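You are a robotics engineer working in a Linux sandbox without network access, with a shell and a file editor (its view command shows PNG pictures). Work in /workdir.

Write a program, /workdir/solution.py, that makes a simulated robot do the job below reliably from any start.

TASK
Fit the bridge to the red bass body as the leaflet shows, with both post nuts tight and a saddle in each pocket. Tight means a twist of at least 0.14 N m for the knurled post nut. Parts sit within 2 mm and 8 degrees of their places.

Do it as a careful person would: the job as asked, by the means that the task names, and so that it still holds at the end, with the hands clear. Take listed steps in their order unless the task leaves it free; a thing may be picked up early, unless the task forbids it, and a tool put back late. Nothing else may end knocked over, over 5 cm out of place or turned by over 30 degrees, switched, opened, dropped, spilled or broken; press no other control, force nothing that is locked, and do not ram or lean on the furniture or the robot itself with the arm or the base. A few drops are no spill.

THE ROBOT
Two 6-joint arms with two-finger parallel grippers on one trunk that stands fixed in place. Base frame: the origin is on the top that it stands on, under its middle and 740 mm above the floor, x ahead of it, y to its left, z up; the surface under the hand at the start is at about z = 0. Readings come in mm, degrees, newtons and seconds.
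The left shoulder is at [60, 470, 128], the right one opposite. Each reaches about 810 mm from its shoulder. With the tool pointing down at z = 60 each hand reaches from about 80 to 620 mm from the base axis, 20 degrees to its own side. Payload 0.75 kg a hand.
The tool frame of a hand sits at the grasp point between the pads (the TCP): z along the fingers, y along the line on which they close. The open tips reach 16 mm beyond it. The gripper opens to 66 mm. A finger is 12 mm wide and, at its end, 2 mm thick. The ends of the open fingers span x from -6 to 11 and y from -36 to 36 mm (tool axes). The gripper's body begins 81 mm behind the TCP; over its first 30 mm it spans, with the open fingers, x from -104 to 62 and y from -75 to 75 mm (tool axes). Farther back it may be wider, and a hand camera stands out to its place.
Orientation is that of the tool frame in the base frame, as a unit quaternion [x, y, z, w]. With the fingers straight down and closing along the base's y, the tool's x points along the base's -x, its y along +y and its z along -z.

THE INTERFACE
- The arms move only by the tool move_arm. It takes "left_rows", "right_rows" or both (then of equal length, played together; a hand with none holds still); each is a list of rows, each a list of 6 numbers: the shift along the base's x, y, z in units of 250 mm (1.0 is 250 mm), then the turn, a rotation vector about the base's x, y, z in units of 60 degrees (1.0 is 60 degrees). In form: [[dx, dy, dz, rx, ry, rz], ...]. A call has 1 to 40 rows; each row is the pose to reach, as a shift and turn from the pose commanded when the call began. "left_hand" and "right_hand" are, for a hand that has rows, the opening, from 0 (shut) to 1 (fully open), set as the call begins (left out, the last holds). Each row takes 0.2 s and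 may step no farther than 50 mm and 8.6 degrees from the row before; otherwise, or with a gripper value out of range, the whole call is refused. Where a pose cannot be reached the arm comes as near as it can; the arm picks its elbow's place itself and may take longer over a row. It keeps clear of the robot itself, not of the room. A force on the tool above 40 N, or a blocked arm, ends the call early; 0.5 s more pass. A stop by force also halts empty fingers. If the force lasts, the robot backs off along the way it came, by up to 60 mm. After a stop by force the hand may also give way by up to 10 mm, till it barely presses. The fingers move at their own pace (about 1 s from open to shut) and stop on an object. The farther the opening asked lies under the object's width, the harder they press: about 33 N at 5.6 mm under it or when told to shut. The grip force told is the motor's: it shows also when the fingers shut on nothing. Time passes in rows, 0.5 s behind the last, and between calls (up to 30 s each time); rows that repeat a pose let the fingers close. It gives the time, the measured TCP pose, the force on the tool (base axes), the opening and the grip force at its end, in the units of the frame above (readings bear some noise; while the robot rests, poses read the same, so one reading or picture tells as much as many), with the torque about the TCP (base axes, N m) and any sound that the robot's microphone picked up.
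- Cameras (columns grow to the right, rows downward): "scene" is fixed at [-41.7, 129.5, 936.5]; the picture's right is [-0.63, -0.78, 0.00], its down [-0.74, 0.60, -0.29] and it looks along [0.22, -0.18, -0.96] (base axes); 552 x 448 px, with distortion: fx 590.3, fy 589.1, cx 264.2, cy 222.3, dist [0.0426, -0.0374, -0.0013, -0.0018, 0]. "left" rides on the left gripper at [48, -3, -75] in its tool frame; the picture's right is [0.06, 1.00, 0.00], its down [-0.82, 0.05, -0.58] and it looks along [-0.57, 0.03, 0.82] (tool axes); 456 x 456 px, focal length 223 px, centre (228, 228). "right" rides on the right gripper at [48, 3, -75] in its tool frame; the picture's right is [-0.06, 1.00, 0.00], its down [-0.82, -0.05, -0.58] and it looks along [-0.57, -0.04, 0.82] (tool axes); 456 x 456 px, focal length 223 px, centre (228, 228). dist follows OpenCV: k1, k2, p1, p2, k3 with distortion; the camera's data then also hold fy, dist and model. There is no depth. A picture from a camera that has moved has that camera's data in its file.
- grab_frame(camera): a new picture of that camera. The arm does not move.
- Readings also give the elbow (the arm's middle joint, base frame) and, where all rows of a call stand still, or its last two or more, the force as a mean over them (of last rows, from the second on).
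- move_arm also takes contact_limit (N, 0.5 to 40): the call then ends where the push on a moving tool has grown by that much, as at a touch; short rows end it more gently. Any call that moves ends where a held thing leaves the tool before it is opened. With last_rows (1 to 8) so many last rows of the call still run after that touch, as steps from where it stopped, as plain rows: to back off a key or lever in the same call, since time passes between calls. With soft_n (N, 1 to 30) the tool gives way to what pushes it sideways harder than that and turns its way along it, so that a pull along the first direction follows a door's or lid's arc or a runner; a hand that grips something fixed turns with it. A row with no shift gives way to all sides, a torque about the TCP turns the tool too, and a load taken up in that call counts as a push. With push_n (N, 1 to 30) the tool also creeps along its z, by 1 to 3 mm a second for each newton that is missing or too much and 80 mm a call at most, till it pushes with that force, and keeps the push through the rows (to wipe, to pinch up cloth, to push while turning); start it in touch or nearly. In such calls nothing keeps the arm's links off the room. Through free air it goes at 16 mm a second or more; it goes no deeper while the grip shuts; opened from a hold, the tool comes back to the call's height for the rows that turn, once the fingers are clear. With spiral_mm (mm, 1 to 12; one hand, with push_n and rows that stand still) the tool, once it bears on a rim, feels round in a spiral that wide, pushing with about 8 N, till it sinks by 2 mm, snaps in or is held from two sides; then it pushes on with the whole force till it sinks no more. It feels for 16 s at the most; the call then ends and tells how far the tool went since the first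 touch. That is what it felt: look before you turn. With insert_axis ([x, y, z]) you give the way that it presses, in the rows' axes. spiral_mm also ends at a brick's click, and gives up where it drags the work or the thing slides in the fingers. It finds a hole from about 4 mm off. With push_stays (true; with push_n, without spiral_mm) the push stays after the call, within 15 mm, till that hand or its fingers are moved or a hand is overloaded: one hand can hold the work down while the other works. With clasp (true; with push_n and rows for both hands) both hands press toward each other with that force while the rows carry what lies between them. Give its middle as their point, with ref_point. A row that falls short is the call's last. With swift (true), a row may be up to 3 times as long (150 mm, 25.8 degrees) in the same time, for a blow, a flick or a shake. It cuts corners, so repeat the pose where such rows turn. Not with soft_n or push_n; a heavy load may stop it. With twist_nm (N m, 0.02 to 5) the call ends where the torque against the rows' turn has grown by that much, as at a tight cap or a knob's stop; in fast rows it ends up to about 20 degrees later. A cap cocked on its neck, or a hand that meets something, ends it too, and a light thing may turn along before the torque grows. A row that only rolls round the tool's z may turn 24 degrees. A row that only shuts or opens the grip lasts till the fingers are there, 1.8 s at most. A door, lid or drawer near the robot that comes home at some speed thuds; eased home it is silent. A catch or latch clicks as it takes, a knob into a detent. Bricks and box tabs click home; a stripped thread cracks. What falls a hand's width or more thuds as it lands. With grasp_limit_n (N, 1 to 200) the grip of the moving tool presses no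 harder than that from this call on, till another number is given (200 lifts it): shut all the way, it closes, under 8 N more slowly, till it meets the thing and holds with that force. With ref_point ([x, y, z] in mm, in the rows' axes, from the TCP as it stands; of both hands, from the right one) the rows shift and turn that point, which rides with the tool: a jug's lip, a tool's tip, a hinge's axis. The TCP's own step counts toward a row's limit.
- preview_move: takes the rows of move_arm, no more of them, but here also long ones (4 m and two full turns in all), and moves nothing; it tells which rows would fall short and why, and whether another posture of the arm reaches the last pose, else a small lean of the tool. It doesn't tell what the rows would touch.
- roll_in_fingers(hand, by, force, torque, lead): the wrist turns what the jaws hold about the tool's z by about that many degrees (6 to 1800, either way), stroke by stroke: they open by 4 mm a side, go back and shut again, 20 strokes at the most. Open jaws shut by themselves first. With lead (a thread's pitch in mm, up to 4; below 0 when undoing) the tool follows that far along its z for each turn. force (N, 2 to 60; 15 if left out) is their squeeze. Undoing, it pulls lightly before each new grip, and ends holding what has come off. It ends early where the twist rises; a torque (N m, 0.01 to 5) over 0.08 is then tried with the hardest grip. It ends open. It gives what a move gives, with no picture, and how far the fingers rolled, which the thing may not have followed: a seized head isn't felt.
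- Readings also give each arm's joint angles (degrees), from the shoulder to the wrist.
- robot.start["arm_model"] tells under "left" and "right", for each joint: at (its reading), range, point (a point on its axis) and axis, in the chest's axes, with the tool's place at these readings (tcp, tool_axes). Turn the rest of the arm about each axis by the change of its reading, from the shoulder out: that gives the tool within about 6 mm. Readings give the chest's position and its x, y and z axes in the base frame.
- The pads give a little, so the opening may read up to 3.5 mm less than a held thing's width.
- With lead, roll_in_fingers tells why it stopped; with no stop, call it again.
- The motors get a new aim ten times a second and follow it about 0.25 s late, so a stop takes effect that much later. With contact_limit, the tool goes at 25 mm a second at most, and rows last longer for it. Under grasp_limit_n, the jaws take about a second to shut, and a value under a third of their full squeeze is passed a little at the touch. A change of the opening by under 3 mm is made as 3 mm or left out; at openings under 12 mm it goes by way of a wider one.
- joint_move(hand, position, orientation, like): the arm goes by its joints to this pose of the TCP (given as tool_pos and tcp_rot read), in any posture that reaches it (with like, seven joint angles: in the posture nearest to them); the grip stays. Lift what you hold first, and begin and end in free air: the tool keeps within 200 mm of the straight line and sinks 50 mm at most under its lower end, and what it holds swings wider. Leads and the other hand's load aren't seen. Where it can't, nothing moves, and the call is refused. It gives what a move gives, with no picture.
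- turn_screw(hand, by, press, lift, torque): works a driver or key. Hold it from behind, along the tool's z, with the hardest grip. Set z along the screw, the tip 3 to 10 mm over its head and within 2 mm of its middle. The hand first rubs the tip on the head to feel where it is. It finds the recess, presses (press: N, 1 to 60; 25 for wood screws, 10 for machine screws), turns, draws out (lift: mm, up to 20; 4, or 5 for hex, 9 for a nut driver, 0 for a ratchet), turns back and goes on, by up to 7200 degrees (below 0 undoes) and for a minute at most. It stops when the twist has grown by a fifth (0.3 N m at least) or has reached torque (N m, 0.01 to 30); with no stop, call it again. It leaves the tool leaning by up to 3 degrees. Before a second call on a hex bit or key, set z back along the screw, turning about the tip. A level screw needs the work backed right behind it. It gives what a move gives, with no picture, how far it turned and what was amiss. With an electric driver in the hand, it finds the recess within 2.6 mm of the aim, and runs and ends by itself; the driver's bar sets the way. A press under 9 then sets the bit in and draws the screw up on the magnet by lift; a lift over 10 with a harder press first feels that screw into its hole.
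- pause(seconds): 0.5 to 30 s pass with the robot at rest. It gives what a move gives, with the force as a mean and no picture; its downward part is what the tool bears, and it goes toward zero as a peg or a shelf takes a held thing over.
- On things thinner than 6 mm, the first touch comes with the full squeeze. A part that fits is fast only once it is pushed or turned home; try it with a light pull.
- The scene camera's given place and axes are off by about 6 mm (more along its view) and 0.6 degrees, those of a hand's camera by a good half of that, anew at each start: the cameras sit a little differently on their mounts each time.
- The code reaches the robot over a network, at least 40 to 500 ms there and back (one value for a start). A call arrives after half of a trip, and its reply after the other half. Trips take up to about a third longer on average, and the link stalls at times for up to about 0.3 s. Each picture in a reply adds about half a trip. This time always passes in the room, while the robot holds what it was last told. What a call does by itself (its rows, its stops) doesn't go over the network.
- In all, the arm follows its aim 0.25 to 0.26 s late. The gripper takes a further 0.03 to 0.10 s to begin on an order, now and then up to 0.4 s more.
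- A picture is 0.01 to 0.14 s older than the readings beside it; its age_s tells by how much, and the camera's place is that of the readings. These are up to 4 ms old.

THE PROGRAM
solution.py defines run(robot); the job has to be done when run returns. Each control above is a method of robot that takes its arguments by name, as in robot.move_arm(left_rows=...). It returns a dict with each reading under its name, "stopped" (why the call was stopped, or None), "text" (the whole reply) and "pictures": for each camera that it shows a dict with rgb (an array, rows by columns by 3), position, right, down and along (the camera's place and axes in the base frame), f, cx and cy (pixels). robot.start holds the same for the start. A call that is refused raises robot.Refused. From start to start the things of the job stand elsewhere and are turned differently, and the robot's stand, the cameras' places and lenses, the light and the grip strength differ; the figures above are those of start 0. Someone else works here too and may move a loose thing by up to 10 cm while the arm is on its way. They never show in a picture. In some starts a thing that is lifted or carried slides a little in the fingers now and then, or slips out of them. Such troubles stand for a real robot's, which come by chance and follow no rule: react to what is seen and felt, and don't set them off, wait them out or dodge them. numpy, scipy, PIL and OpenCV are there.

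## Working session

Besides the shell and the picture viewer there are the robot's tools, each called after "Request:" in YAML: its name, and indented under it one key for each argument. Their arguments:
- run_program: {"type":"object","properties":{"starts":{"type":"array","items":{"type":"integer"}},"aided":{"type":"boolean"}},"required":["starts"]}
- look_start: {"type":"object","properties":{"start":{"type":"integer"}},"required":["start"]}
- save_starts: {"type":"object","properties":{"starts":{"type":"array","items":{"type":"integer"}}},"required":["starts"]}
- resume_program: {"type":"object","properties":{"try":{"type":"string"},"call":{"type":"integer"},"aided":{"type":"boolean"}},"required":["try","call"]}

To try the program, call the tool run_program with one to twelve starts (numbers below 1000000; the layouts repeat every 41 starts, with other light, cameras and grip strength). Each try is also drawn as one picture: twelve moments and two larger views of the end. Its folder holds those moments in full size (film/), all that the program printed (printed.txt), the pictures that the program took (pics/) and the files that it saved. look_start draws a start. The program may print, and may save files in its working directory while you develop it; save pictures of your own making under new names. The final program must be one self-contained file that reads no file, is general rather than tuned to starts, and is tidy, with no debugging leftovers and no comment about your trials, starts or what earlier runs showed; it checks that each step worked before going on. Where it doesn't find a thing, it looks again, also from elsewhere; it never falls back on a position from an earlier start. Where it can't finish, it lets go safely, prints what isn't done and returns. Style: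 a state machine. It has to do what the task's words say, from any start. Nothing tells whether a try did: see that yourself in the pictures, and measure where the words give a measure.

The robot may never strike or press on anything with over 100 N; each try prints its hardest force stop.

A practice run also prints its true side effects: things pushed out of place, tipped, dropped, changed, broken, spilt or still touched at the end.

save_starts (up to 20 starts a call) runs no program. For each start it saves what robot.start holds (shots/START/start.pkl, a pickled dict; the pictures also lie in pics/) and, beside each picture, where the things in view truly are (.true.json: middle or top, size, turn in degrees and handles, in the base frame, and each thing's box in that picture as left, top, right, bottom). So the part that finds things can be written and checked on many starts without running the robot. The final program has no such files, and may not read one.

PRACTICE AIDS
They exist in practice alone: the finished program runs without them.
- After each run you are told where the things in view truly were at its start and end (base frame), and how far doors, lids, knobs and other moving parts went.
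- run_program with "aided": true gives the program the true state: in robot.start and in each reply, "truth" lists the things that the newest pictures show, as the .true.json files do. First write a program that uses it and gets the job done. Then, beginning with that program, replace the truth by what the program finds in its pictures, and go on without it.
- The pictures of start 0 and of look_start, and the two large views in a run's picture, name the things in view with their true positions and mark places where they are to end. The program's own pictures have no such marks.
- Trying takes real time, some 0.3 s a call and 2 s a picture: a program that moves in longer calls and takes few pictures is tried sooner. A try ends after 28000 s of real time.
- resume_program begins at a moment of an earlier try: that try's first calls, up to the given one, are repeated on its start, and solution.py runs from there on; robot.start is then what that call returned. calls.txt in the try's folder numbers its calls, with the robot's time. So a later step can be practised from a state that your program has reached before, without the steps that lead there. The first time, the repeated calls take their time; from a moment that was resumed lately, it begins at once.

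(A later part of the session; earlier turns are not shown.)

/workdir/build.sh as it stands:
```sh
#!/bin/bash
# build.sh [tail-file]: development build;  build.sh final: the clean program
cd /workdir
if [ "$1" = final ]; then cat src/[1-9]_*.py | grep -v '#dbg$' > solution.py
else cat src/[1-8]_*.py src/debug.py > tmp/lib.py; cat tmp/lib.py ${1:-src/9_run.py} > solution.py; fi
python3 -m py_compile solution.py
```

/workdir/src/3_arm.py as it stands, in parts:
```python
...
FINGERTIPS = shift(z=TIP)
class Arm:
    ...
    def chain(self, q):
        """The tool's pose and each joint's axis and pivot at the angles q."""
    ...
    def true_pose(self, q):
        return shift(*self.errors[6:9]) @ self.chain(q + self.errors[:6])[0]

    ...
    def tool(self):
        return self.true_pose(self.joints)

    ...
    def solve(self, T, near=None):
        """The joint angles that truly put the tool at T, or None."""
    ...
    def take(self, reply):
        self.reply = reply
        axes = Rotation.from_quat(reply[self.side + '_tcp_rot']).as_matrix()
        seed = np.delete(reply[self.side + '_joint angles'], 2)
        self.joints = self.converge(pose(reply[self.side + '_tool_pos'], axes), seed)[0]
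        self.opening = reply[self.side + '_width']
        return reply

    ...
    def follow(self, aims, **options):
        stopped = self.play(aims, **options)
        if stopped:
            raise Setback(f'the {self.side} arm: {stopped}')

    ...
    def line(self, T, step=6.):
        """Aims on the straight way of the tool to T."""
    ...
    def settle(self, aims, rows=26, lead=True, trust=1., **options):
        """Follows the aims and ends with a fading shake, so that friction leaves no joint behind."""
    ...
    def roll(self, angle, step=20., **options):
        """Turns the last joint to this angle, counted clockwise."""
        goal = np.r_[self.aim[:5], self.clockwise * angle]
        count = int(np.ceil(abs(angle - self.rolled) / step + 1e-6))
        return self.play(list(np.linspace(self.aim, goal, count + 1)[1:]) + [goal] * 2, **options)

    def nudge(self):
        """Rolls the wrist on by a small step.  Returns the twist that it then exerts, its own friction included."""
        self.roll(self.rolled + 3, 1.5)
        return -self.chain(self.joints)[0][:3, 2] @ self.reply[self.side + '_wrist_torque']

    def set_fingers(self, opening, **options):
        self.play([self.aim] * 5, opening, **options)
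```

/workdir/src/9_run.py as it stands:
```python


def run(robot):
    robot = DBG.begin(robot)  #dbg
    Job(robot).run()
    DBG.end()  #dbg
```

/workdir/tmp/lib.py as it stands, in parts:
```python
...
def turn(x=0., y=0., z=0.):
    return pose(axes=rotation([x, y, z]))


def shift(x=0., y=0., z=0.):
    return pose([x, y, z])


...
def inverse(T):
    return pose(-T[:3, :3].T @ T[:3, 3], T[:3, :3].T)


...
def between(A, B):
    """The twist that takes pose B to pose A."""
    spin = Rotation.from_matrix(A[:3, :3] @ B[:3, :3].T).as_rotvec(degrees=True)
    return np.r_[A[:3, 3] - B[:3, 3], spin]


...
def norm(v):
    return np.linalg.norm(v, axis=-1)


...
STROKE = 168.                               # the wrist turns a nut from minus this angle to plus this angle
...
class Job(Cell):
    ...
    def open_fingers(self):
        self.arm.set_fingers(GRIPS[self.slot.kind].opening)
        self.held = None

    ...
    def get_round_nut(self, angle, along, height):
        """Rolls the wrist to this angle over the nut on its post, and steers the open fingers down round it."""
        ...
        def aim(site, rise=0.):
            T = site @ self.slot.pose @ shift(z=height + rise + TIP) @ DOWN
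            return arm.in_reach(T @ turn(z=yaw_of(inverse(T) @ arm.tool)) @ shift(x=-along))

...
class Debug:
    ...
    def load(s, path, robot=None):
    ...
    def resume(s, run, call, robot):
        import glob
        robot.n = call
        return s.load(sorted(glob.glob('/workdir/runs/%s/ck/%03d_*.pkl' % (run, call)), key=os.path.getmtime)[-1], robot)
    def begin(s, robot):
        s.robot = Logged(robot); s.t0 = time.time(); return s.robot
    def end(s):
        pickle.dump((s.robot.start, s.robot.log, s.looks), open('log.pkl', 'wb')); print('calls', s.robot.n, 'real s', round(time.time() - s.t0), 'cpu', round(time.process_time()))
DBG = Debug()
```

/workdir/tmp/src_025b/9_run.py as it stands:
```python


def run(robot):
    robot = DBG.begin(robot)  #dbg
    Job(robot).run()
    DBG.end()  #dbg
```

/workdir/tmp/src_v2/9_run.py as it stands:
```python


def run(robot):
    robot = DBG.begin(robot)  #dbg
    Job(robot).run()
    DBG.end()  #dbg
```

```bash
cd /workdir; grep -h "^X" runs/034_start21/trace.txt runs/034_start34/trace.txt | cut -c1-1200; python3 - <<'E'
import pickle
for r,ns in (('034_start21',(623,)),('034_start34',(437,439))):
    L=pickle.load(open('runs/%s/log.pkl'%r,'rb'))[1]
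    for l in L:
        if l[0]=='roll_in_fingers': print(r,l[2]['right_wrist_torque'],l[2]['right_gripper_force'],l[2]['right_width'])
E
```

```text
X yaw 44.0
X free -99.5/0.01/33.4/44 -96.7/0.02/33.4/nan -93.5/0.00/33.4/nan -90.7/0.03/33.4/nan -87.5/-0.01/33.4/nan -84.9/0.02/33.4/nan -81.8/0.02/33.4/nan -78.7/0.01/33.4/nan -75.6/-0.01/33.4/nan -72.8/0.00/33.4/nan
X grip 28.2 44.0
X on -70.5/0.12/16.8/44 -67.1/0.10/16.8/nan -64.1/0.10/16.8/44 -61.3/0.07/16.6/nan -58.2/0.11/16.6/44 -55.4/0.13/16.6/nan -52.8/0.17/16.6/43 -49.9/0.18/16.6/nan -46.9/0.26/16.8/43 -43.7/0.16/16.8/nan -40.5/0.12/16.8/43 -37.4/0.12/16.8/nan -34.1/0.04/16.8/43 -31.1/0.02/16.6/nan -28.3/0.08/16.6/43 -25.4/0.16/16.6/nan
X back -26.2/-0.15/16.6/43 -29.1/-0.17/16.6/nan -32.2/-0.15/16.8/45 -35.5/-0.16/16.6/nan -38.5/-0.15/16.6/51 -41.6/-0.09/16.6/nan -44.8/-0.08/16.6/57 -48.1/-0.08/16.6/nan -51.0/-0.07/16.6/63 -53.8/-0.02/16.6/nan -57.1/-0.01/16.6/70 -60.0/-0.01/16.6/nan -63.0/-0.05/16.8/76 -66.1/-0.05/16.8/nan -69.3/-0.01/16.8/82 -71.9/-0.03/16.8/nan -75.4/0.01/16.8/89 -78.2/-0.00/16.8/nan -81.0/-0.03/16.8/94 -84.1/0.00/16.8/nan -87.2/-0.04/16.6/101 -89.9/-0.05/16.6/nan -93.3/-0.03/16.6/107 -95.8/-0.04/16.6/nan -98.8/-0.04/16.6/113 -101.9/-0.03/16.6/nan -105.1/-0.04/16.6/119 -108.2/-0.03/16.6/nan -111.2/-0.03/16.6/125 -114.0/0.06/16.6/nan
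X on -112.7/-0.01/16.6/127 -110.5/0.01/16.6/nan -108.6/0.03/16.6/123 -106.6/0.03/16.6/nan -104.7/-0.01/16.6/120 -102.5/0.04/16.6/nan -100.9/0.01/16.6/116 -98.8/0.01/16.6/nan -96.7/0.00/16.6/112 -94.8/0.00/16.6/nan -93.1/0.03/16.6/108 -90.7/0.01/16.6/nan -88.7/0.02/16.6/104 -86.9/0.00/16.6/nan -84.6/0.05/16.6/100 -82.8/0.00/16.6/nan -80.5/-0.01/16.6/96 -78.9/0.05/16.6/nan -76.6/0.07/16.6/92 -74.8/0.00/16.6/nan -72.7/0.01/16.6/88 -70.8/-0.00/16.6/nan -68.6/0.01/16.6/84 -66.7/0.02/16.6/nan -64.6/0.00/16.6/80 -62.8/0.03/16.6/nan -60.8/0.00/16.6/76 -58.5/0.01/16.6/nan -56.5/0.00/16.6/72 -54.3/0.00/16.6/nan -52.7/0.01/16.6/68 -50.8/-0.02/16.6/nan -48.6/0.04/16.6/64 -46.7/0.02/16.6/nan -44.7/0.04/16.6/60 -42.7/0.06/16.6/nan -40.9/0.08/16.6/57 -39.1/0.05/16.6/nan -37.1/0.12/16.6/54 -35.1/0.12/16.6/nan -33.2/0.11/16.6/51 -31.4/0.14/16.6/nan -29.3/0.15/16.6/48 -27.8/0.20/16.6/nan -25.7/0.19/16.6/47 -23.7/0.14/16.6/nan -21.7/0.17/16.6/45 -19.7/0.19/16.8/nan -17.8/0.17/16.8/44 -16.1/0.24/16.8/nan
X sweep 4 stopped in row 14 (right hand): the held thing left the tool; the commanded pose is now the measured one 42.0 -0.028259952893723104
X sweep 10 stopped in row 10 (right hand): the held thing left the tool; the commanded pose is now the measured one 41.0 0.00022444069831948528
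X sweep 20 stopped in row 4 (right hand): the held thing left the tool; the commanded pose is now the measured one 41.0 0.009476813378928806
X yaw 40.0
X free -100.2/0.02/32.7/40 -97.0/0.04/32.7/nan -94.0/0.05/32.7/nan -90.8/0.02/32.7/nan -87.8/0.02/32.7/nan -84.9/0.04/32.7/nan -82.0/0.01/32.7/nan -78.9/0.02/32.7/nan -76.2/0.00/32.7/nan -72.9/0.02/32.7/nan
X grip 27.6 40.0
X on -71.1/0.16/16.8/40 -68.0/0.16/16.8/nan -64.9/0.12/16.8/40 -61.4/0.13/16.8/nan -58.5/0.09/16.8/40 -55.6/0.09/16.8/nan -52.7/0.12/16.6/40 -50.2/0.16/16.6/nan -47.2/0.19/16.6/40 -44.3/0.24/16.6/nan -41.6/0.25/16.8/39 -37.8/0.14/16.8/nan -34.9/0.14/16.8/39 -31.7/0.09/16.8/nan -28.4/0.08/16.8/39 -25.5/0.06/16.6/nan
X back -26.2/-0.17/16.6/39 -29.3/-0.19/16.8/nan -32.5/-0.19/16.8/39 -36.1/-0.13/16.8/nan -38.9/-0.12/16.8/40 -42.2/-0.10/16.8/nan -45.3/-0.06/16.8/40 -48.3/-0.09/16.6/nan -51.1/-0.12/16.6/40 -53.7/-0.21/16.6/nan -56.6/-0.20/16.6/40 -59.5/-0.19/16.6/nan -62.3/-0.21/16.6/41 -65.2/-0.25/16.8/nan -69.3/-0.03/16.6/41 -72.3/-0.09/16.3/nan -75.4/-0.06/16.1/41 -77.8/-0.14/16.1/nan -80.5/-0.22/16.1/42 -83.9/-0.14/16.1/nan -87.6/-0.03/15.6/42 -90.9/0.05/15.2/nan -93.8/0.01/15.0/42 -96.0/-0.08/14.7/nan -99.2/-0.01/14.3/42 -103.3/0.06/12.2/nan -105.8/-0.01/0.0/42 -108.4/-0.03/0.0/nan -111.6/0.00/0.0/42 -114.7/0.02/0.0/nan
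X on -113.1/0.01/0.0/42 -111.1/0.01/0.0/nan -109.0/0.00/0.0/42 -107.0/0.03/0.0/nan -104.9/0.03/0.0/42 -102.7/0.02/0.0/nan -100.9/0.01/0.0/42 -98.8/0.01/0.0/nan -96.9/0.04/0.0/42 -95.1/-0.02/0.0/nan -93.0/0.03/0.0/42 -91.0/0.02/0.0/nan -89.0/0.06/0.0/42 -87.0/0.04/0.0/nan -85.0/0.00/0.0/42 -83.1/0.02/0.0/nan -81.0/0.00/0.0/42 -79.3/0.02/0.0/nan -77.1/0.00/0.0/42 -74.8/0.04/0.0/nan -72.9/-0.00/0.0/42 -71.1/0.03/0.0/nan -69.1/0.05/0.0/42 -67.0/0.03/0.0/nan -65.0/-0.02/0.0/42 -63.1/-0.01/0.0/nan -61.3/0.00/0.0/42 -59.3/0.02/0.0/nan -57.2/0.00/0.0/42 -55.4/0.03/0.0/nan -53.0/0.06/0.0/42 -51.2/0.03/0.0/nan -49.0/0.00/0.0/42 -46.9/-0.03/0.0/nan -45.3/0.06/0.0/42 -43.4/0.02/0.0/nan -41.3/-0.01/0.0/42 -39.5/0.06/0.0/nan -37.6/0.02/0.0/42 -35.4/0.07/0.0/nan -33.6/0.01/0.0/42 -31.3/0.02/0.0/nan -29.5/0.05/0.0/42 -27.4/0.02/0.0/nan -25.5/0.05/0.0/42 -23.3/0.01/0.0/nan -21.6/0.05/0.0/42 -19.5/0.02/0.0/nan -17.2/0.03/0.0/42 -15.2/0.04/0.0/nan
X sweep 4 stopped in row 37 (right hand): the held thing left the tool; the commanded pose is now the measured one 43.0 0.02097754856125677
X sweep 10 stopped in row 4 (right hand): the held thing left the tool; the commanded pose is now the measured one 44.0 -0.04113173024417283
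X sweep 20 stopped in row 6 (right hand): the held thing left the tool; the commanded pose is now the measured one 42.0 -0.019657745572507372
X free -3.6/0.01/32.9/41 -6.8/0.02/32.9/nan -10.0/-0.01/32.9/nan -12.9/0.01/32.9/nan -15.9/-0.01/32.9/nan -19.2/0.02/32.9/nan -22.0/0.03/32.9/nan -24.9/-0.00/32.9/nan
X back -28.0/-0.01/16.1/41 -31.2/0.05/15.6/nan -33.8/-0.10/15.4/41 -36.8/-0.12/15.2/nan -39.5/-0.13/15.0/41 -42.9/-0.00/14.5/nan -46.4/0.05/12.0/41 -49.2/0.08/11.3/nan -51.1/-0.11/11.3/41 -55.1/0.07/9.7/nan -57.5/0.01/0.0/42 -60.3/-0.03/0.0/nan -63.3/0.03/0.0/42 -66.2/-0.02/0.0/nan -69.3/0.01/0.0/42 -72.2/0.03/0.0/nan -75.1/-0.02/0.0/42 -78.2/0.02/0.0/nan -81.1/-0.03/0.0/42 -84.1/-0.00/0.0/nan -87.5/-0.01/0.0/42 -90.2/-0.02/0.0/nan -93.5/0.01/0.0/42 -96.2/-0.03/0.0/nan
X on -93.4/0.00/0.0/42 -90.4/-0.00/0.0/nan -87.5/0.03/0.0/nan -84.5/0.03/0.0/42 -81.4/0.01/0.0/nan -78.4/0.02/0.0/nan -75.5/0.01/0.0/42 -72.4/-0.01/0.0/nan -69.6/0.04/0.0/nan -66.8/0.03/0.0/42 -63.9/0.02/0.0/nan -60.7/0.01/0.0/nan -57.6/0.01/0.0/42 -54.4/0.04/0.0/nan -51.6/0.00/0.0/nan -48.6/-0.01/0.0/42 -45.8/-0.01/0.0/nan -42.7/0.02/0.0/nan -39.4/0.00/0.0/42 -36.7/-0.02/0.0/nan -33.7/0.03/0.0/nan -30.7/-0.03/0.0/42 -27.5/0.04/0.0/nan -24.5/-0.00/0.0/nan -21.6/0.01/0.0/42 -18.8/0.01/0.0/nan -15.8/0.04/0.0/nan -12.8/0.04/0.0/42 -9.5/0.02/0.0/nan -7.0/0.04/0.0/nan
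X roll 0.17 ['fingers rolled: 28.0', 'strokes: 2', 'stopped: the twist at the wrist rose to the torque asked for'] 41.0
X roll 0.3 ['fingers rolled: 110.0', 'strokes: 2', 'stopped: the grip shut on nothing'] 41.0
X yaw 48.0
X free -98.1/-0.05/32.6/48 -95.1/-0.02/32.6/nan -92.2/-0.01/32.6/nan -89.0/-0.00/32.6/nan -86.0/-0.00/32.6/nan -83.1/-0.04/32.6/nan -80.3/-0.02/32.6/nan -77.3/0.00/32.6/nan -74.2/-0.02/32.6/nan -70.9/-0.03/32.6/nan
X grip 25.9 48.0
X on -68.7/0.09/16.6/48 -65.7/0.06/16.6/nan -62.6/0.07/16.6/48 -59.9/0.12/16.6/nan -57.5/0.25/16.6/47 -54.8/0.23/16.6/nan -51.4/0.18/16.6/47 -48.5/0.26/17.0/nan -45.4/0.22/17.0/46 -42.3/0.19/17.0/nan -39.1/0.16/17.0/46 -36.0/0.11/16.6/nan -32.6/0.08/16.6/46 -30.2/0.15/16.6/nan -27.5/0.18/16.6/46 -25.0/0.24/16.6/nan
X back -25.5/-0.13/16.6/46 -28.0/-0.16/16.6/nan -31.1/-0.20/16.6/46 -33.7/-0.18/16.6/nan -36.9/-0.14/16.6/49 -40.2/-0.14/16.6/nan -43.3/-0.15/16.6/56 -46.2/-0.11/16.6/nan -49.3/-0.07/16.6/62 -52.5/-0.08/16.6/nan -55.6/-0.02/16.6/68 -59.1/-0.03/16.6/nan -61.7/-0.06/16.6/74 -64.9/-0.05/16.6/nan -67.5/-0.05/16.6/80 -70.5/-0.05/16.6/nan -73.6/-0.05/16.6/87 -76.4/-0.05/16.6/nan -79.6/-0.08/16.6/93 -82.7/-0.07/16.6/nan -85.7/-0.03/16.6/99 -88.8/-0.03/16.6/nan -91.4/-0.04/16.6/105 -94.5/-0.03/16.6/nan -97.7/-0.05/16.6/111 -100.8/-0.07/16.6/nan -103.5/-0.05/16.6/117 -106.6/-0.06/16.6/nan -109.6/-0.04/16.6/123 -112.6/-0.06/16.6/nan
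X on -110.8/0.00/16.6/125 -109.1/-0.00/16.6/nan -106.9/0.02/16.6/121 -104.9/0.02/16.6/nan -103.2/-0.01/16.6/117 -101.4/0.07/16.6/nan -99.3/-0.05/16.6/114 -97.0/0.00/16.6/nan -94.7/-0.01/16.6/109 -93.5/0.05/16.6/nan -91.2/0.02/16.6/106 -89.0/0.02/16.6/nan -86.8/0.00/16.6/102 -84.9/0.01/16.6/nan -83.2/0.10/16.6/98 -80.9/-0.02/16.6/nan -78.7/0.03/16.6/94 -77.6/0.05/16.6/nan -75.0/0.00/16.6/90 -73.1/0.04/16.6/nan -71.0/-0.01/16.6/86 -68.6/-0.00/16.6/nan -67.0/0.02/16.6/82 -65.0/0.08/16.6/nan -62.6/-0.02/16.6/78 -60.8/0.02/16.6/nan -58.6/-0.02/16.6/74 -56.9/-0.01/16.6/nan -54.7/-0.02/16.6/70 -53.0/-0.00/16.6/nan -50.4/-0.04/16.6/66 -49.3/0.05/16.6/nan -47.2/0.07/16.6/63 -45.2/0.07/16.6/nan -43.6/0.13/16.6/60 -41.1/0.10/16.6/nan -39.6/0.19/16.6/56 -37.8/0.19/16.6/nan -35.4/0.15/16.6/54 -34.0/0.21/16.6/nan -31.8/0.21/16.6/51 -30.2/0.19/16.6/nan -27.9/0.25/16.6/48 -26.2/0.24/16.6/nan -24.5/0.26/16.6/47 -22.2/0.27/16.6/nan -19.9/0.19/16.6/46 -18.3/0.28/16.6/nan -16.3/0.31/16.6/46 -14.4/0.26/16.6/nan
X sweep 4 stopped in row 34 (right hand): the held thing left the tool; the commanded pose is now the measured one 46.0 -0.00953927135679011
X sweep 10 stopped in row 7 (right hand): the held thing left the tool; the commanded pose is now the measured one 46.0 -0.017266096536701032
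X sweep 20 stopped in row 8 (right hand): the held thing left the tool; the commanded pose is now the measured one 47.0 0.04923451224957132
X free -5.8/-0.02/33.0/47 -8.7/0.00/33.0/nan -11.8/0.03/33.0/nan -14.5/-0.03/33.0/nan -17.5/0.01/33.0/nan -20.4/0.04/33.0/nan -23.6/0.00/33.0/nan -26.8/-0.02/33.0/nan
X back -29.0/-0.10/16.6/47 -31.7/-0.13/16.6/nan -34.4/-0.19/16.6/47 -37.5/-0.19/16.6/nan -40.8/-0.14/16.6/48 -43.9/-0.15/17.0/nan -47.2/-0.12/17.0/49 -50.0/-0.10/17.0/nan -52.9/-0.11/16.6/49 -56.3/-0.05/16.6/nan -59.2/-0.07/16.6/49 -62.0/-0.11/16.6/nan -64.0/-0.21/16.6/49 -67.0/-0.21/16.6/nan -70.2/-0.20/16.6/54 -73.7/-0.12/16.6/nan -77.2/-0.08/16.6/60 -80.1/-0.08/16.6/nan -83.3/-0.06/16.6/67 -86.3/-0.01/16.6/nan -89.3/-0.01/16.6/73 -92.3/-0.01/16.6/nan -95.4/-0.02/16.6/79 -98.2/-0.03/16.6/nan
X on -95.9/0.02/16.6/80 -92.8/0.04/16.6/nan -90.0/0.06/16.6/nan -86.8/0.04/16.6/71 -83.9/0.05/16.6/nan -81.0/0.09/16.6/nan -77.9/0.05/16.6/62 -75.0/0.07/16.6/nan -72.4/0.14/16.6/nan -69.4/0.15/16.6/57 -66.6/0.14/16.6/nan -63.7/0.13/16.6/nan -60.7/0.20/16.6/51 -58.1/0.18/16.6/nan -55.3/0.20/16.6/nan -52.0/0.15/17.0/49 -48.6/0.12/17.0/nan -45.5/0.11/17.0/nan -42.4/0.09/17.0/49 -39.5/0.06/16.6/nan -36.3/0.03/16.6/nan -33.5/0.08/16.6/49 -30.6/0.11/16.6/nan -27.8/0.16/16.6/nan -25.0/0.18/16.6/48 -22.6/0.23/16.6/nan -18.6/0.11/17.0/nan -16.2/0.15/17.0/48 -12.7/0.07/17.0/nan -9.4/0.08/16.6/nan
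X roll 0.17 ['fingers rolled: 12.0', 'strokes: 2', 'stopped: the twist at the wrist rose to the torque asked for'] 48.0
X roll 0.3 ['fingers rolled: 200.0', 'strokes: 3'] 47.0
034_start21 [0.08, -0.22, -0.01] 0.2 27.6
034_start21 [-0.02, -0.09, 0.07] 27.8 20.5
034_start34 [0.13, -0.21, -0.02] 0.0 26.9
034_start34 [0.08, -0.05, 0.0] 0.0 65.9
```

```bash
cd /workdir; ls runs/045_start24/ck | awk -F_ '$1>=120 && $1<=150' | tr '\n' ' '; cat > dev/x10.py <<'E'
class Exp(Job):
    def go(job):
        arm, robot = job.fitter, job.robot
        def yaw():
            T = [t for t in robot.grab_frame(camera=arm.side)['truth'] if 'nut' in t['name']]
            return min(T, key=lambda t: norm(np.array(t['centre']) - arm.tool[:3, 3]))['yaw']
        def twist(): return -arm.chain(arm.joints)[0][:3, 2] @ arm.reply[arm.side + '_wrist_torque']
        def force(): return arm.tool[:3, :3].T @ arm.reply[arm.side + '_wrist_force']
        def trial(name, angle=-50, along=2.2, height=2.2, n=16, pre=None, step=None):
            try:
                job.get_round_nut(angle, along, height); y0 = yaw()
                fr = np.mean([arm.nudge() for _ in range(6)]); f0 = force(); T0 = arm.tool
                arm.set_fingers(0)
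                if pre: pre()
                f1 = force(); tw = np.array([(step or arm.nudge)() - fr for _ in range(n)])
                print('X', name, 'yaw', y0, yaw(), 'fr %.3f mean %.3f peak %.3f' % (fr, tw.mean(), np.convolve(tw, np.ones(3) / 3, 'valid').max()), (100 * tw).round().astype(int), 'F', f0.round(), f1.round(), force().round(), 'walk', between(inverse(T0) @ arm.tool, np.eye(4))[:3].round(1), arm.opening)
            except Setback as e: print('X', name, e)
            job.open_fingers()
        job.get_round_nut(-STROKE, 2.2, 2.6); print('X yaw', yaw()); arm.set_fingers(0); arm.roll(-STROKE + 120, 10); job.open_fingers()
        job.get_round_nut(-70, 2.2, 2.2); fr = np.mean([arm.nudge() for _ in range(8)]); arm.set_fingers(0)
        print('X curve', fr, ' '.join('%.2f/%d' % (arm.nudge() - fr, yaw()) for _ in range(34))); job.open_fingers()
        trial('base'); trial('roll40', 40); trial('low', height=0.9); trial('high', height=4); trial('along4', along=4); trial('along.5', along=0.5)
        def shaken():
            arm.settle([np.r_[arm.aim[:5], arm.aim[5] + arm.clockwise * 1]], rows=6, trust=0); return arm.nudge()
        trial('shake', step=shaken, n=12)
        trial('presettle', pre=lambda: arm.settle([arm.aim], rows=16, trust=0))
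        for name, tw in (('tiltx', turn(x=5)), ('pushy', shift(y=6)), ('pushy-', shift(y=-6)), ('down', shift(z=6))):
            trial(name, pre=lambda: arm.follow(arm.line(arm.true_pose(arm.aim) @ FINGERTIPS @ tw @ inverse(FINGERTIPS), 2) + [arm.solve(arm.true_pose(arm.aim) @ FINGERTIPS @ tw @ inverse(FINGERTIPS), arm.aim)] * 2))
        def fast():
            arm.roll(arm.rolled + 23, 23.5); return twist()
        trial('fast', step=fast, n=3)
        def hold():
            t = arm.nudge(); arm.take(robot.pause(seconds=8)); return twist()
        trial('hold', step=hold, n=12)
        job.get_round_nut(0, 2.2, 2.2)
        r = arm.take(robot.roll_in_fingers(hand=arm.side, by=120, force=60, torque=0.2, lead=0.2))
        print('X rif', [l for l in r['text'].split('\n') if not l.startswith(('left_', 'right_', 'chest', 'clock'))], yaw())
def run(robot):
    import traceback, contextlib
    robot = DBG.begin(robot); out = open('trace.txt', 'w', 1)
    with contextlib.redirect_stdout(out):
        try: job = DBG.resume('045_start24', CALL, robot); Exp.go(job)
        except Exception: traceback.print_exc(file=out)
        DBG.end()
    print('done')
CALL = 139
E
./build.sh dev/x10.py; sed -n '138,141p' runs/045_start24/calls.txt | cut -c1-120
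```

```text
123_screw.pkl 130_screw.pkl 138_screw.pkl 146_tighten.pkl 138 478.7 s move_arm
139 479.8 s move_arm
140 484.4 s move_arm
141 484.6 s grab_frame
```

```bash
cd /workdir; sed -i 's/^CALL = 139/CALL = 138/' dev/x10.py; ./build.sh dev/x10.py
```

```text
(no output)
```

Request:
resume_program:
  try: "045_start24"
  call: 138
  aided: true

```text
start 24: the program ran to its end; ended at 1483 s after 527 calls; force stops 0; side effects: none; picture: runs/046_start24/film.png
truly, at the start (base frame, mm): bridge bar middle [354.0, -111.0, 5.0], turned -83.0 degrees; brass saddle middle [462.0, -21.0, 8.0], turned -124.0 degrees; brass saddle middle [514.0, -2.0, 8.0], turned -8.0 degrees; brass saddle middle [184.0, -44.0, 8.0], turned 82.0 degrees; brass saddle middle [167.0, -112.0, 8.0], turned 117.0 degrees; knurled post nut middle [397.0, -39.0, 5.0], turned 143.0 degrees; knurled post nut middle [453.0, 32.0, 5.0], turned 100.0 degrees; pole piece middle [301.0, 59.0, 19.0], turned 90.0 degrees; pole piece middle [301.0, 93.0, 19.0], turned 90.0 degrees; pole piece middle [301.0, 127.0, 19.0], turned 90.0 degrees; pole piece middle [265.0, 59.0, 19.0], turned 90.0 degrees; pole piece middle [265.0, 93.0, 19.0], turned 90.0 degrees; wound coil middle [368.0, 110.0, 6.0], turned -88.0 degrees; pole piece middle [265.0, 127.0, 19.0], turned 90.0 degrees; pole piece middle [301.0, 161.0, 19.0], turned 90.0 degrees; wound coil middle [428.0, 110.0, 6.0], turned -93.0 degrees
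truly, at the end (base frame, mm): bridge bar middle [382.0, -239.0, 52.0], turned -90.0 degrees; brass saddle middle [462.0, -21.0, 8.0], turned -124.0 degrees; brass saddle middle [514.0, -2.0, 8.0], turned -8.0 degrees; brass saddle middle [184.0, -44.0, 8.0], turned 82.0 degrees; brass saddle middle [167.0, -112.0, 8.0], turned 117.0 degrees; knurled post nut middle [432.0, -239.0, 62.0], turned -103.0 degrees; knurled post nut middle [453.0, 32.0, 5.0], turned 100.0 degrees; red bass body middle [382.0, -374.0, 32.0], turned -90.0 degrees; bridge leaflet middle [649.0, -198.0, 133.0], turned -91.0 degrees; brass base plate middle [283.0, 485.0, 26.0], turned -90.0 degrees; alnico bar middle [358.0, 485.0, 18.0], turned -90.0 degrees; pole piece middle [301.0, 59.0, 19.0], turned 90.0 degrees; pole piece middle [265.0, 59.0, 19.0], turned 90.0 degrees; wound coil middle [428.0, 110.0, 6.0], turned -93.0 degrees; pole piece middle [301.0, 161.0, 19.0], turned 90.0 degrees; pole piece middle [301.0, 93.0, 19.0], turned 90.0 degrees
done
```

```bash
cd /workdir; grep -h -A12 Traceback runs/046*/trace.txt; grep -h "^X" runs/046*/trace.txt
```

```text
X yaw 90.0
X curve 0.0012613266734853598 0.07/-28 0.08/-31 0.06/-34 0.06/-37 0.04/-40 0.04/-43 0.04/-46 0.06/-49 0.06/-52 0.03/-55 0.07/-58 0.04/-61 0.00/-64 0.06/-67 0.04/-70 0.07/-73 0.06/-76 0.02/-79 0.06/-82 0.07/-85 0.09/-87 0.08/-89 0.14/-90 0.16/-92 0.14/-92 0.12/-92 0.06/-92 0.10/-93 0.07/-93 0.03/-93 0.03/-93 0.08/-93 0.18/-93 0.12/-93
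X base yaw -93.0 -94.0 fr 0.050 mean 0.052 peak 0.113 [ 6  8  9  2  1 -2  1  6  5 14 11  9  6  5  5 -1] F [2. 2. 1.] [ 3.  1. -0.] [-0. -0. -0.] walk [ 1.1 -1.2 -0.3] 16.6
X roll40 yaw -94.0 -95.0 fr 0.025 mean 0.075 peak 0.117 [11 13 10  6  8  4  1  2  9  9 11 12 12  9  7 -4] F [ 1. -2.  2.] [ 1. -2.  1.] [-3. -9.  1.] walk [-0.6 -2.6  0.3] 16.9
X low yaw -95.0 -96.0 fr 0.038 mean 0.081 peak 0.128 [11 12  6  7  4  6  6  6  9 13 13 12 10  9  3  3] F [2. 2. 0.] [2. 0. 0.] [-2.  1. -1.] walk [ 1.1 -0.9  0.2] 16.9
X high yaw -96.0 -97.0 fr 0.025 mean 0.069 peak 0.111 [10 15  4  8  3  2  5  3  7 11 10 13  9  4  4 -1] F [-4. -2.  1.] [ 2.  1. -0.] [ 5. -2.  0.] walk [ 1.4 -0.1 -0.2] 16.9
X along4 yaw -97.0 -98.0 fr 0.018 mean 0.081 peak 0.126 [11 15 12 10  8 -1  1  3  8 10 18  9  9  8  6  3] F [2. 0. 0.] [-1. -1.  0.] [ 3. -1.  0.] walk [ 1.8 -3.  -0.8] 16.9
X along.5 yaw -98.0 -98.0 fr 0.019 mean 0.111 peak 0.158 [15 15 13 11 12  7  2  7  6 12 16 16 15 12  9  7] F [2. 1. 2.] [ 1.  1. -0.] [ 3. -0.  0.] walk [-0.5  0.1 -0.4] 16.9
X shake yaw -98.0 -99.0 fr 0.028 mean 0.082 peak 0.122 [15 12  9 11  4  5  5  8 11  9  2  6] F [-2. -1. -0.] [-2. -2.  0.] [ 5. -2. -0.] walk [ 1.5 -0.3 -0.4] 16.9
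X presettle yaw -99.0 -100.0 fr 0.019 mean 0.090 peak 0.137 [10 13 12 10  9  6  4  3  9  6 13 14 15  9  6  5] F [2. 2. 2.] [-3. -2. -0.] [ 1. -1.  1.] walk [ 0.6 -1.7 -0.3] 16.9
X tiltx yaw -100.0 -100.0 fr 0.011 mean 0.081 peak 0.141 [10 12 11  7  4  3  0  8  0  3 15 14 12 17  7  5] F [-2. -0.  0.] [-7. -4. -3.] [-4.  0. -0.] walk [ 0.8  0.1 -0.2] 17.2
X pushy yaw -100.0 -101.0 fr 0.040 mean 0.043 peak 0.098 [ 9 10  8  2  1  6 -1 -1 -3  2  7 15  7  1  1  5] F [3. 3. 1.] [-10.  -8.  -3.] [-1. -2. -0.] walk [2.9 0.2 0.3] 16.9
X pushy- yaw -101.0 -102.0 fr 0.026 mean 0.083 peak 0.137 [ 2 14 10 14  9  5  7  5 -2  8  1 14 13 14 11  9] F [-1. -0. -1.] [9. 7. 1.] [ 4. -1.  0.] walk [-0.6 -3.6 -0.5] 16.9
X down yaw -102.0 -102.0 fr 0.049 mean 0.061 peak 0.116 [ 1  1  3  5 12  5  5  4  3  3  5  6 11 14 10  9] F [-1. -1.  0.] [-0.  0. -9.] [-0. -1. -4.] walk [ 0.8 -2.   2.2] 16.9
X fast yaw -102.0 -102.0 fr 0.004 mean 0.070 peak 0.070 [ 6 16 -1] F [-1. -1. -0.] [-1. -0.  1.] [12. -8.  0.] walk [ 2.6  4.  -0.3] 15.3
X hold yaw -102.0 -103.0 fr 0.013 mean 0.049 peak 0.078 [4 5 6 6 9 8 2 4 0 1 6 9] F [-1. -1.  0.] [ 0. -0.  0.] [ 3. -1.  0.] walk [ 0.3 -1.  -0.5] 16.6
X rif ['fingers rolled: 120.0', 'strokes: 2'] -103.0
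```

```bash
cd /workdir; python3 - <<'E'
s=open('dev/x10.py').read()
a=s.index("        trial('base');"); b=s.index("def run(robot):")
s=s[:a]+'''        for rep in range(5):
            for along in (0.3, 1.2, 2.2): trial('along%.1f' % along, angle=-110 + 47 * rep, along=along, height=1.6, n=20)
'''+s[b:]
s=s.replace("for _ in range(34))); job","for _ in range(26))); job")
open('dev/x11.py','w').write(s)
E
./build.sh dev/x11.py
```

```text
(no output)
```

Request:
resume_program:
  try: "045_start24"
  call: 138
  aided: true

```text
start 24: the program ran to its end; ended at 1502 s after 587 calls; force stops 0; side effects: none; picture: runs/047_start24/film.png
truly, at the start (base frame, mm): bridge bar middle [354.0, -111.0, 5.0], turned -83.0 degrees; brass saddle middle [462.0, -21.0, 8.0], turned -124.0 degrees; brass saddle middle [514.0, -2.0, 8.0], turned -8.0 degrees; brass saddle middle [184.0, -44.0, 8.0], turned 82.0 degrees; brass saddle middle [167.0, -112.0, 8.0], turned 117.0 degrees; knurled post nut middle [397.0, -39.0, 5.0], turned 143.0 degrees; knurled post nut middle [453.0, 32.0, 5.0], turned 100.0 degrees; pole piece middle [301.0, 59.0, 19.0], turned 90.0 degrees; pole piece middle [301.0, 93.0, 19.0], turned 90.0 degrees; pole piece middle [301.0, 127.0, 19.0], turned 90.0 degrees; pole piece middle [265.0, 59.0, 19.0], turned 90.0 degrees; pole piece middle [265.0, 93.0, 19.0], turned 90.0 degrees; wound coil middle [368.0, 110.0, 6.0], turned -88.0 degrees; pole piece middle [265.0, 127.0, 19.0], turned 90.0 degrees; pole piece middle [301.0, 161.0, 19.0], turned 90.0 degrees; wound coil middle [428.0, 110.0, 6.0], turned -93.0 degrees
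truly, at the end (base frame, mm): bridge bar middle [380.0, -240.0, 52.0], turned -90.0 degrees; brass saddle middle [462.0, -21.0, 8.0], turned -124.0 degrees; brass saddle middle [514.0, -2.0, 8.0], turned -8.0 degrees; brass saddle middle [184.0, -44.0, 8.0], turned 82.0 degrees; brass saddle middle [167.0, -112.0, 8.0], turned 117.0 degrees; knurled post nut middle [430.0, -239.0, 62.0], turned -105.0 degrees; knurled post nut middle [453.0, 32.0, 5.0], turned 100.0 degrees; red bass body middle [381.0, -374.0, 32.0], turned -89.0 degrees; bridge leaflet middle [649.0, -198.0, 133.0], turned -91.0 degrees; brass base plate middle [283.0, 485.0, 26.0], turned -90.0 degrees; alnico bar middle [358.0, 485.0, 18.0], turned -90.0 degrees; wound coil middle [428.0, 110.0, 6.0], turned -93.0 degrees; pole piece middle [301.0, 161.0, 19.0], turned 90.0 degrees; pole piece middle [301.0, 93.0, 19.0], turned 90.0 degrees; pole piece middle [265.0, 161.0, 19.0], turned 90.0 degrees; wound coil middle [368.0, 110.0, 6.0], turned -88.0 degrees
done
```

```bash
cd /workdir; grep -h -A12 Traceback runs/047*/trace.txt; grep -h "^X along" runs/047*/trace.txt | sed 's/ \[[^]]*\] F.*walk/ walk/' | sort -s -k2,2
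```

```text
X along0.3 yaw -92.0 -94.0 fr 0.029 mean 0.083 peak 0.171 walk [3.  5.  0.4] 15.6
X along0.3 yaw -96.0 -97.0 fr 0.034 mean 0.076 peak 0.151 walk [3.3 7.  0.5] 14.0
X along0.3 yaw -99.0 -100.0 fr 0.023 mean 0.084 peak 0.142 walk [ 1.9  4.5 -0.4] 15.9
X along0.3 yaw -102.0 -102.0 fr 0.031 mean 0.036 peak 0.142 walk [ 8.   9.1 -1.9] 0.0
X along0.3 yaw -103.0 -104.0 fr 0.026 mean 0.102 peak 0.189 walk [ 3.4  3.6 -1.3] 15.9
X along1.2 yaw -94.0 -95.0 fr 0.022 mean 0.092 peak 0.155 walk [-0.  -0.6 -0.3] 16.9
X along1.2 yaw -97.0 -98.0 fr 0.039 mean 0.071 peak 0.128 walk [ 0.8 -0.6 -0.2] 16.9
X along1.2 yaw -100.0 -101.0 fr 0.011 mean 0.103 peak 0.135 walk [ 1.   0.6 -0.2] 16.6
X along1.2 yaw -102.0 -103.0 fr 0.020 mean 0.081 peak 0.124 walk [ 0.5 -0.4 -0.4] 16.9
X along1.2 yaw -104.0 -104.0 fr 0.017 mean 0.082 peak 0.130 walk [ 0.7 -0.4 -1. ] 16.6
X along2.2 yaw -95.0 -96.0 fr 0.047 mean 0.068 peak 0.129 walk [ 1.4 -0.7 -0.4] 16.9
X along2.2 yaw -98.0 -99.0 fr 0.014 mean 0.093 peak 0.154 walk [ 0.6 -0.6 -0.8] 16.9
X along2.2 yaw -101.0 -102.0 fr -0.003 mean 0.102 peak 0.150 walk [ 1.  -1.5 -0.2] 16.6
X along2.2 yaw -103.0 -103.0 fr 0.018 mean 0.089 peak 0.200 walk [ 0.9 -3.6 -0.1] 16.9
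X along2.2 yaw -104.0 -105.0 fr 0.026 mean 0.090 peak 0.152 walk [ 1.6 -1.   0.1] 16.6
```

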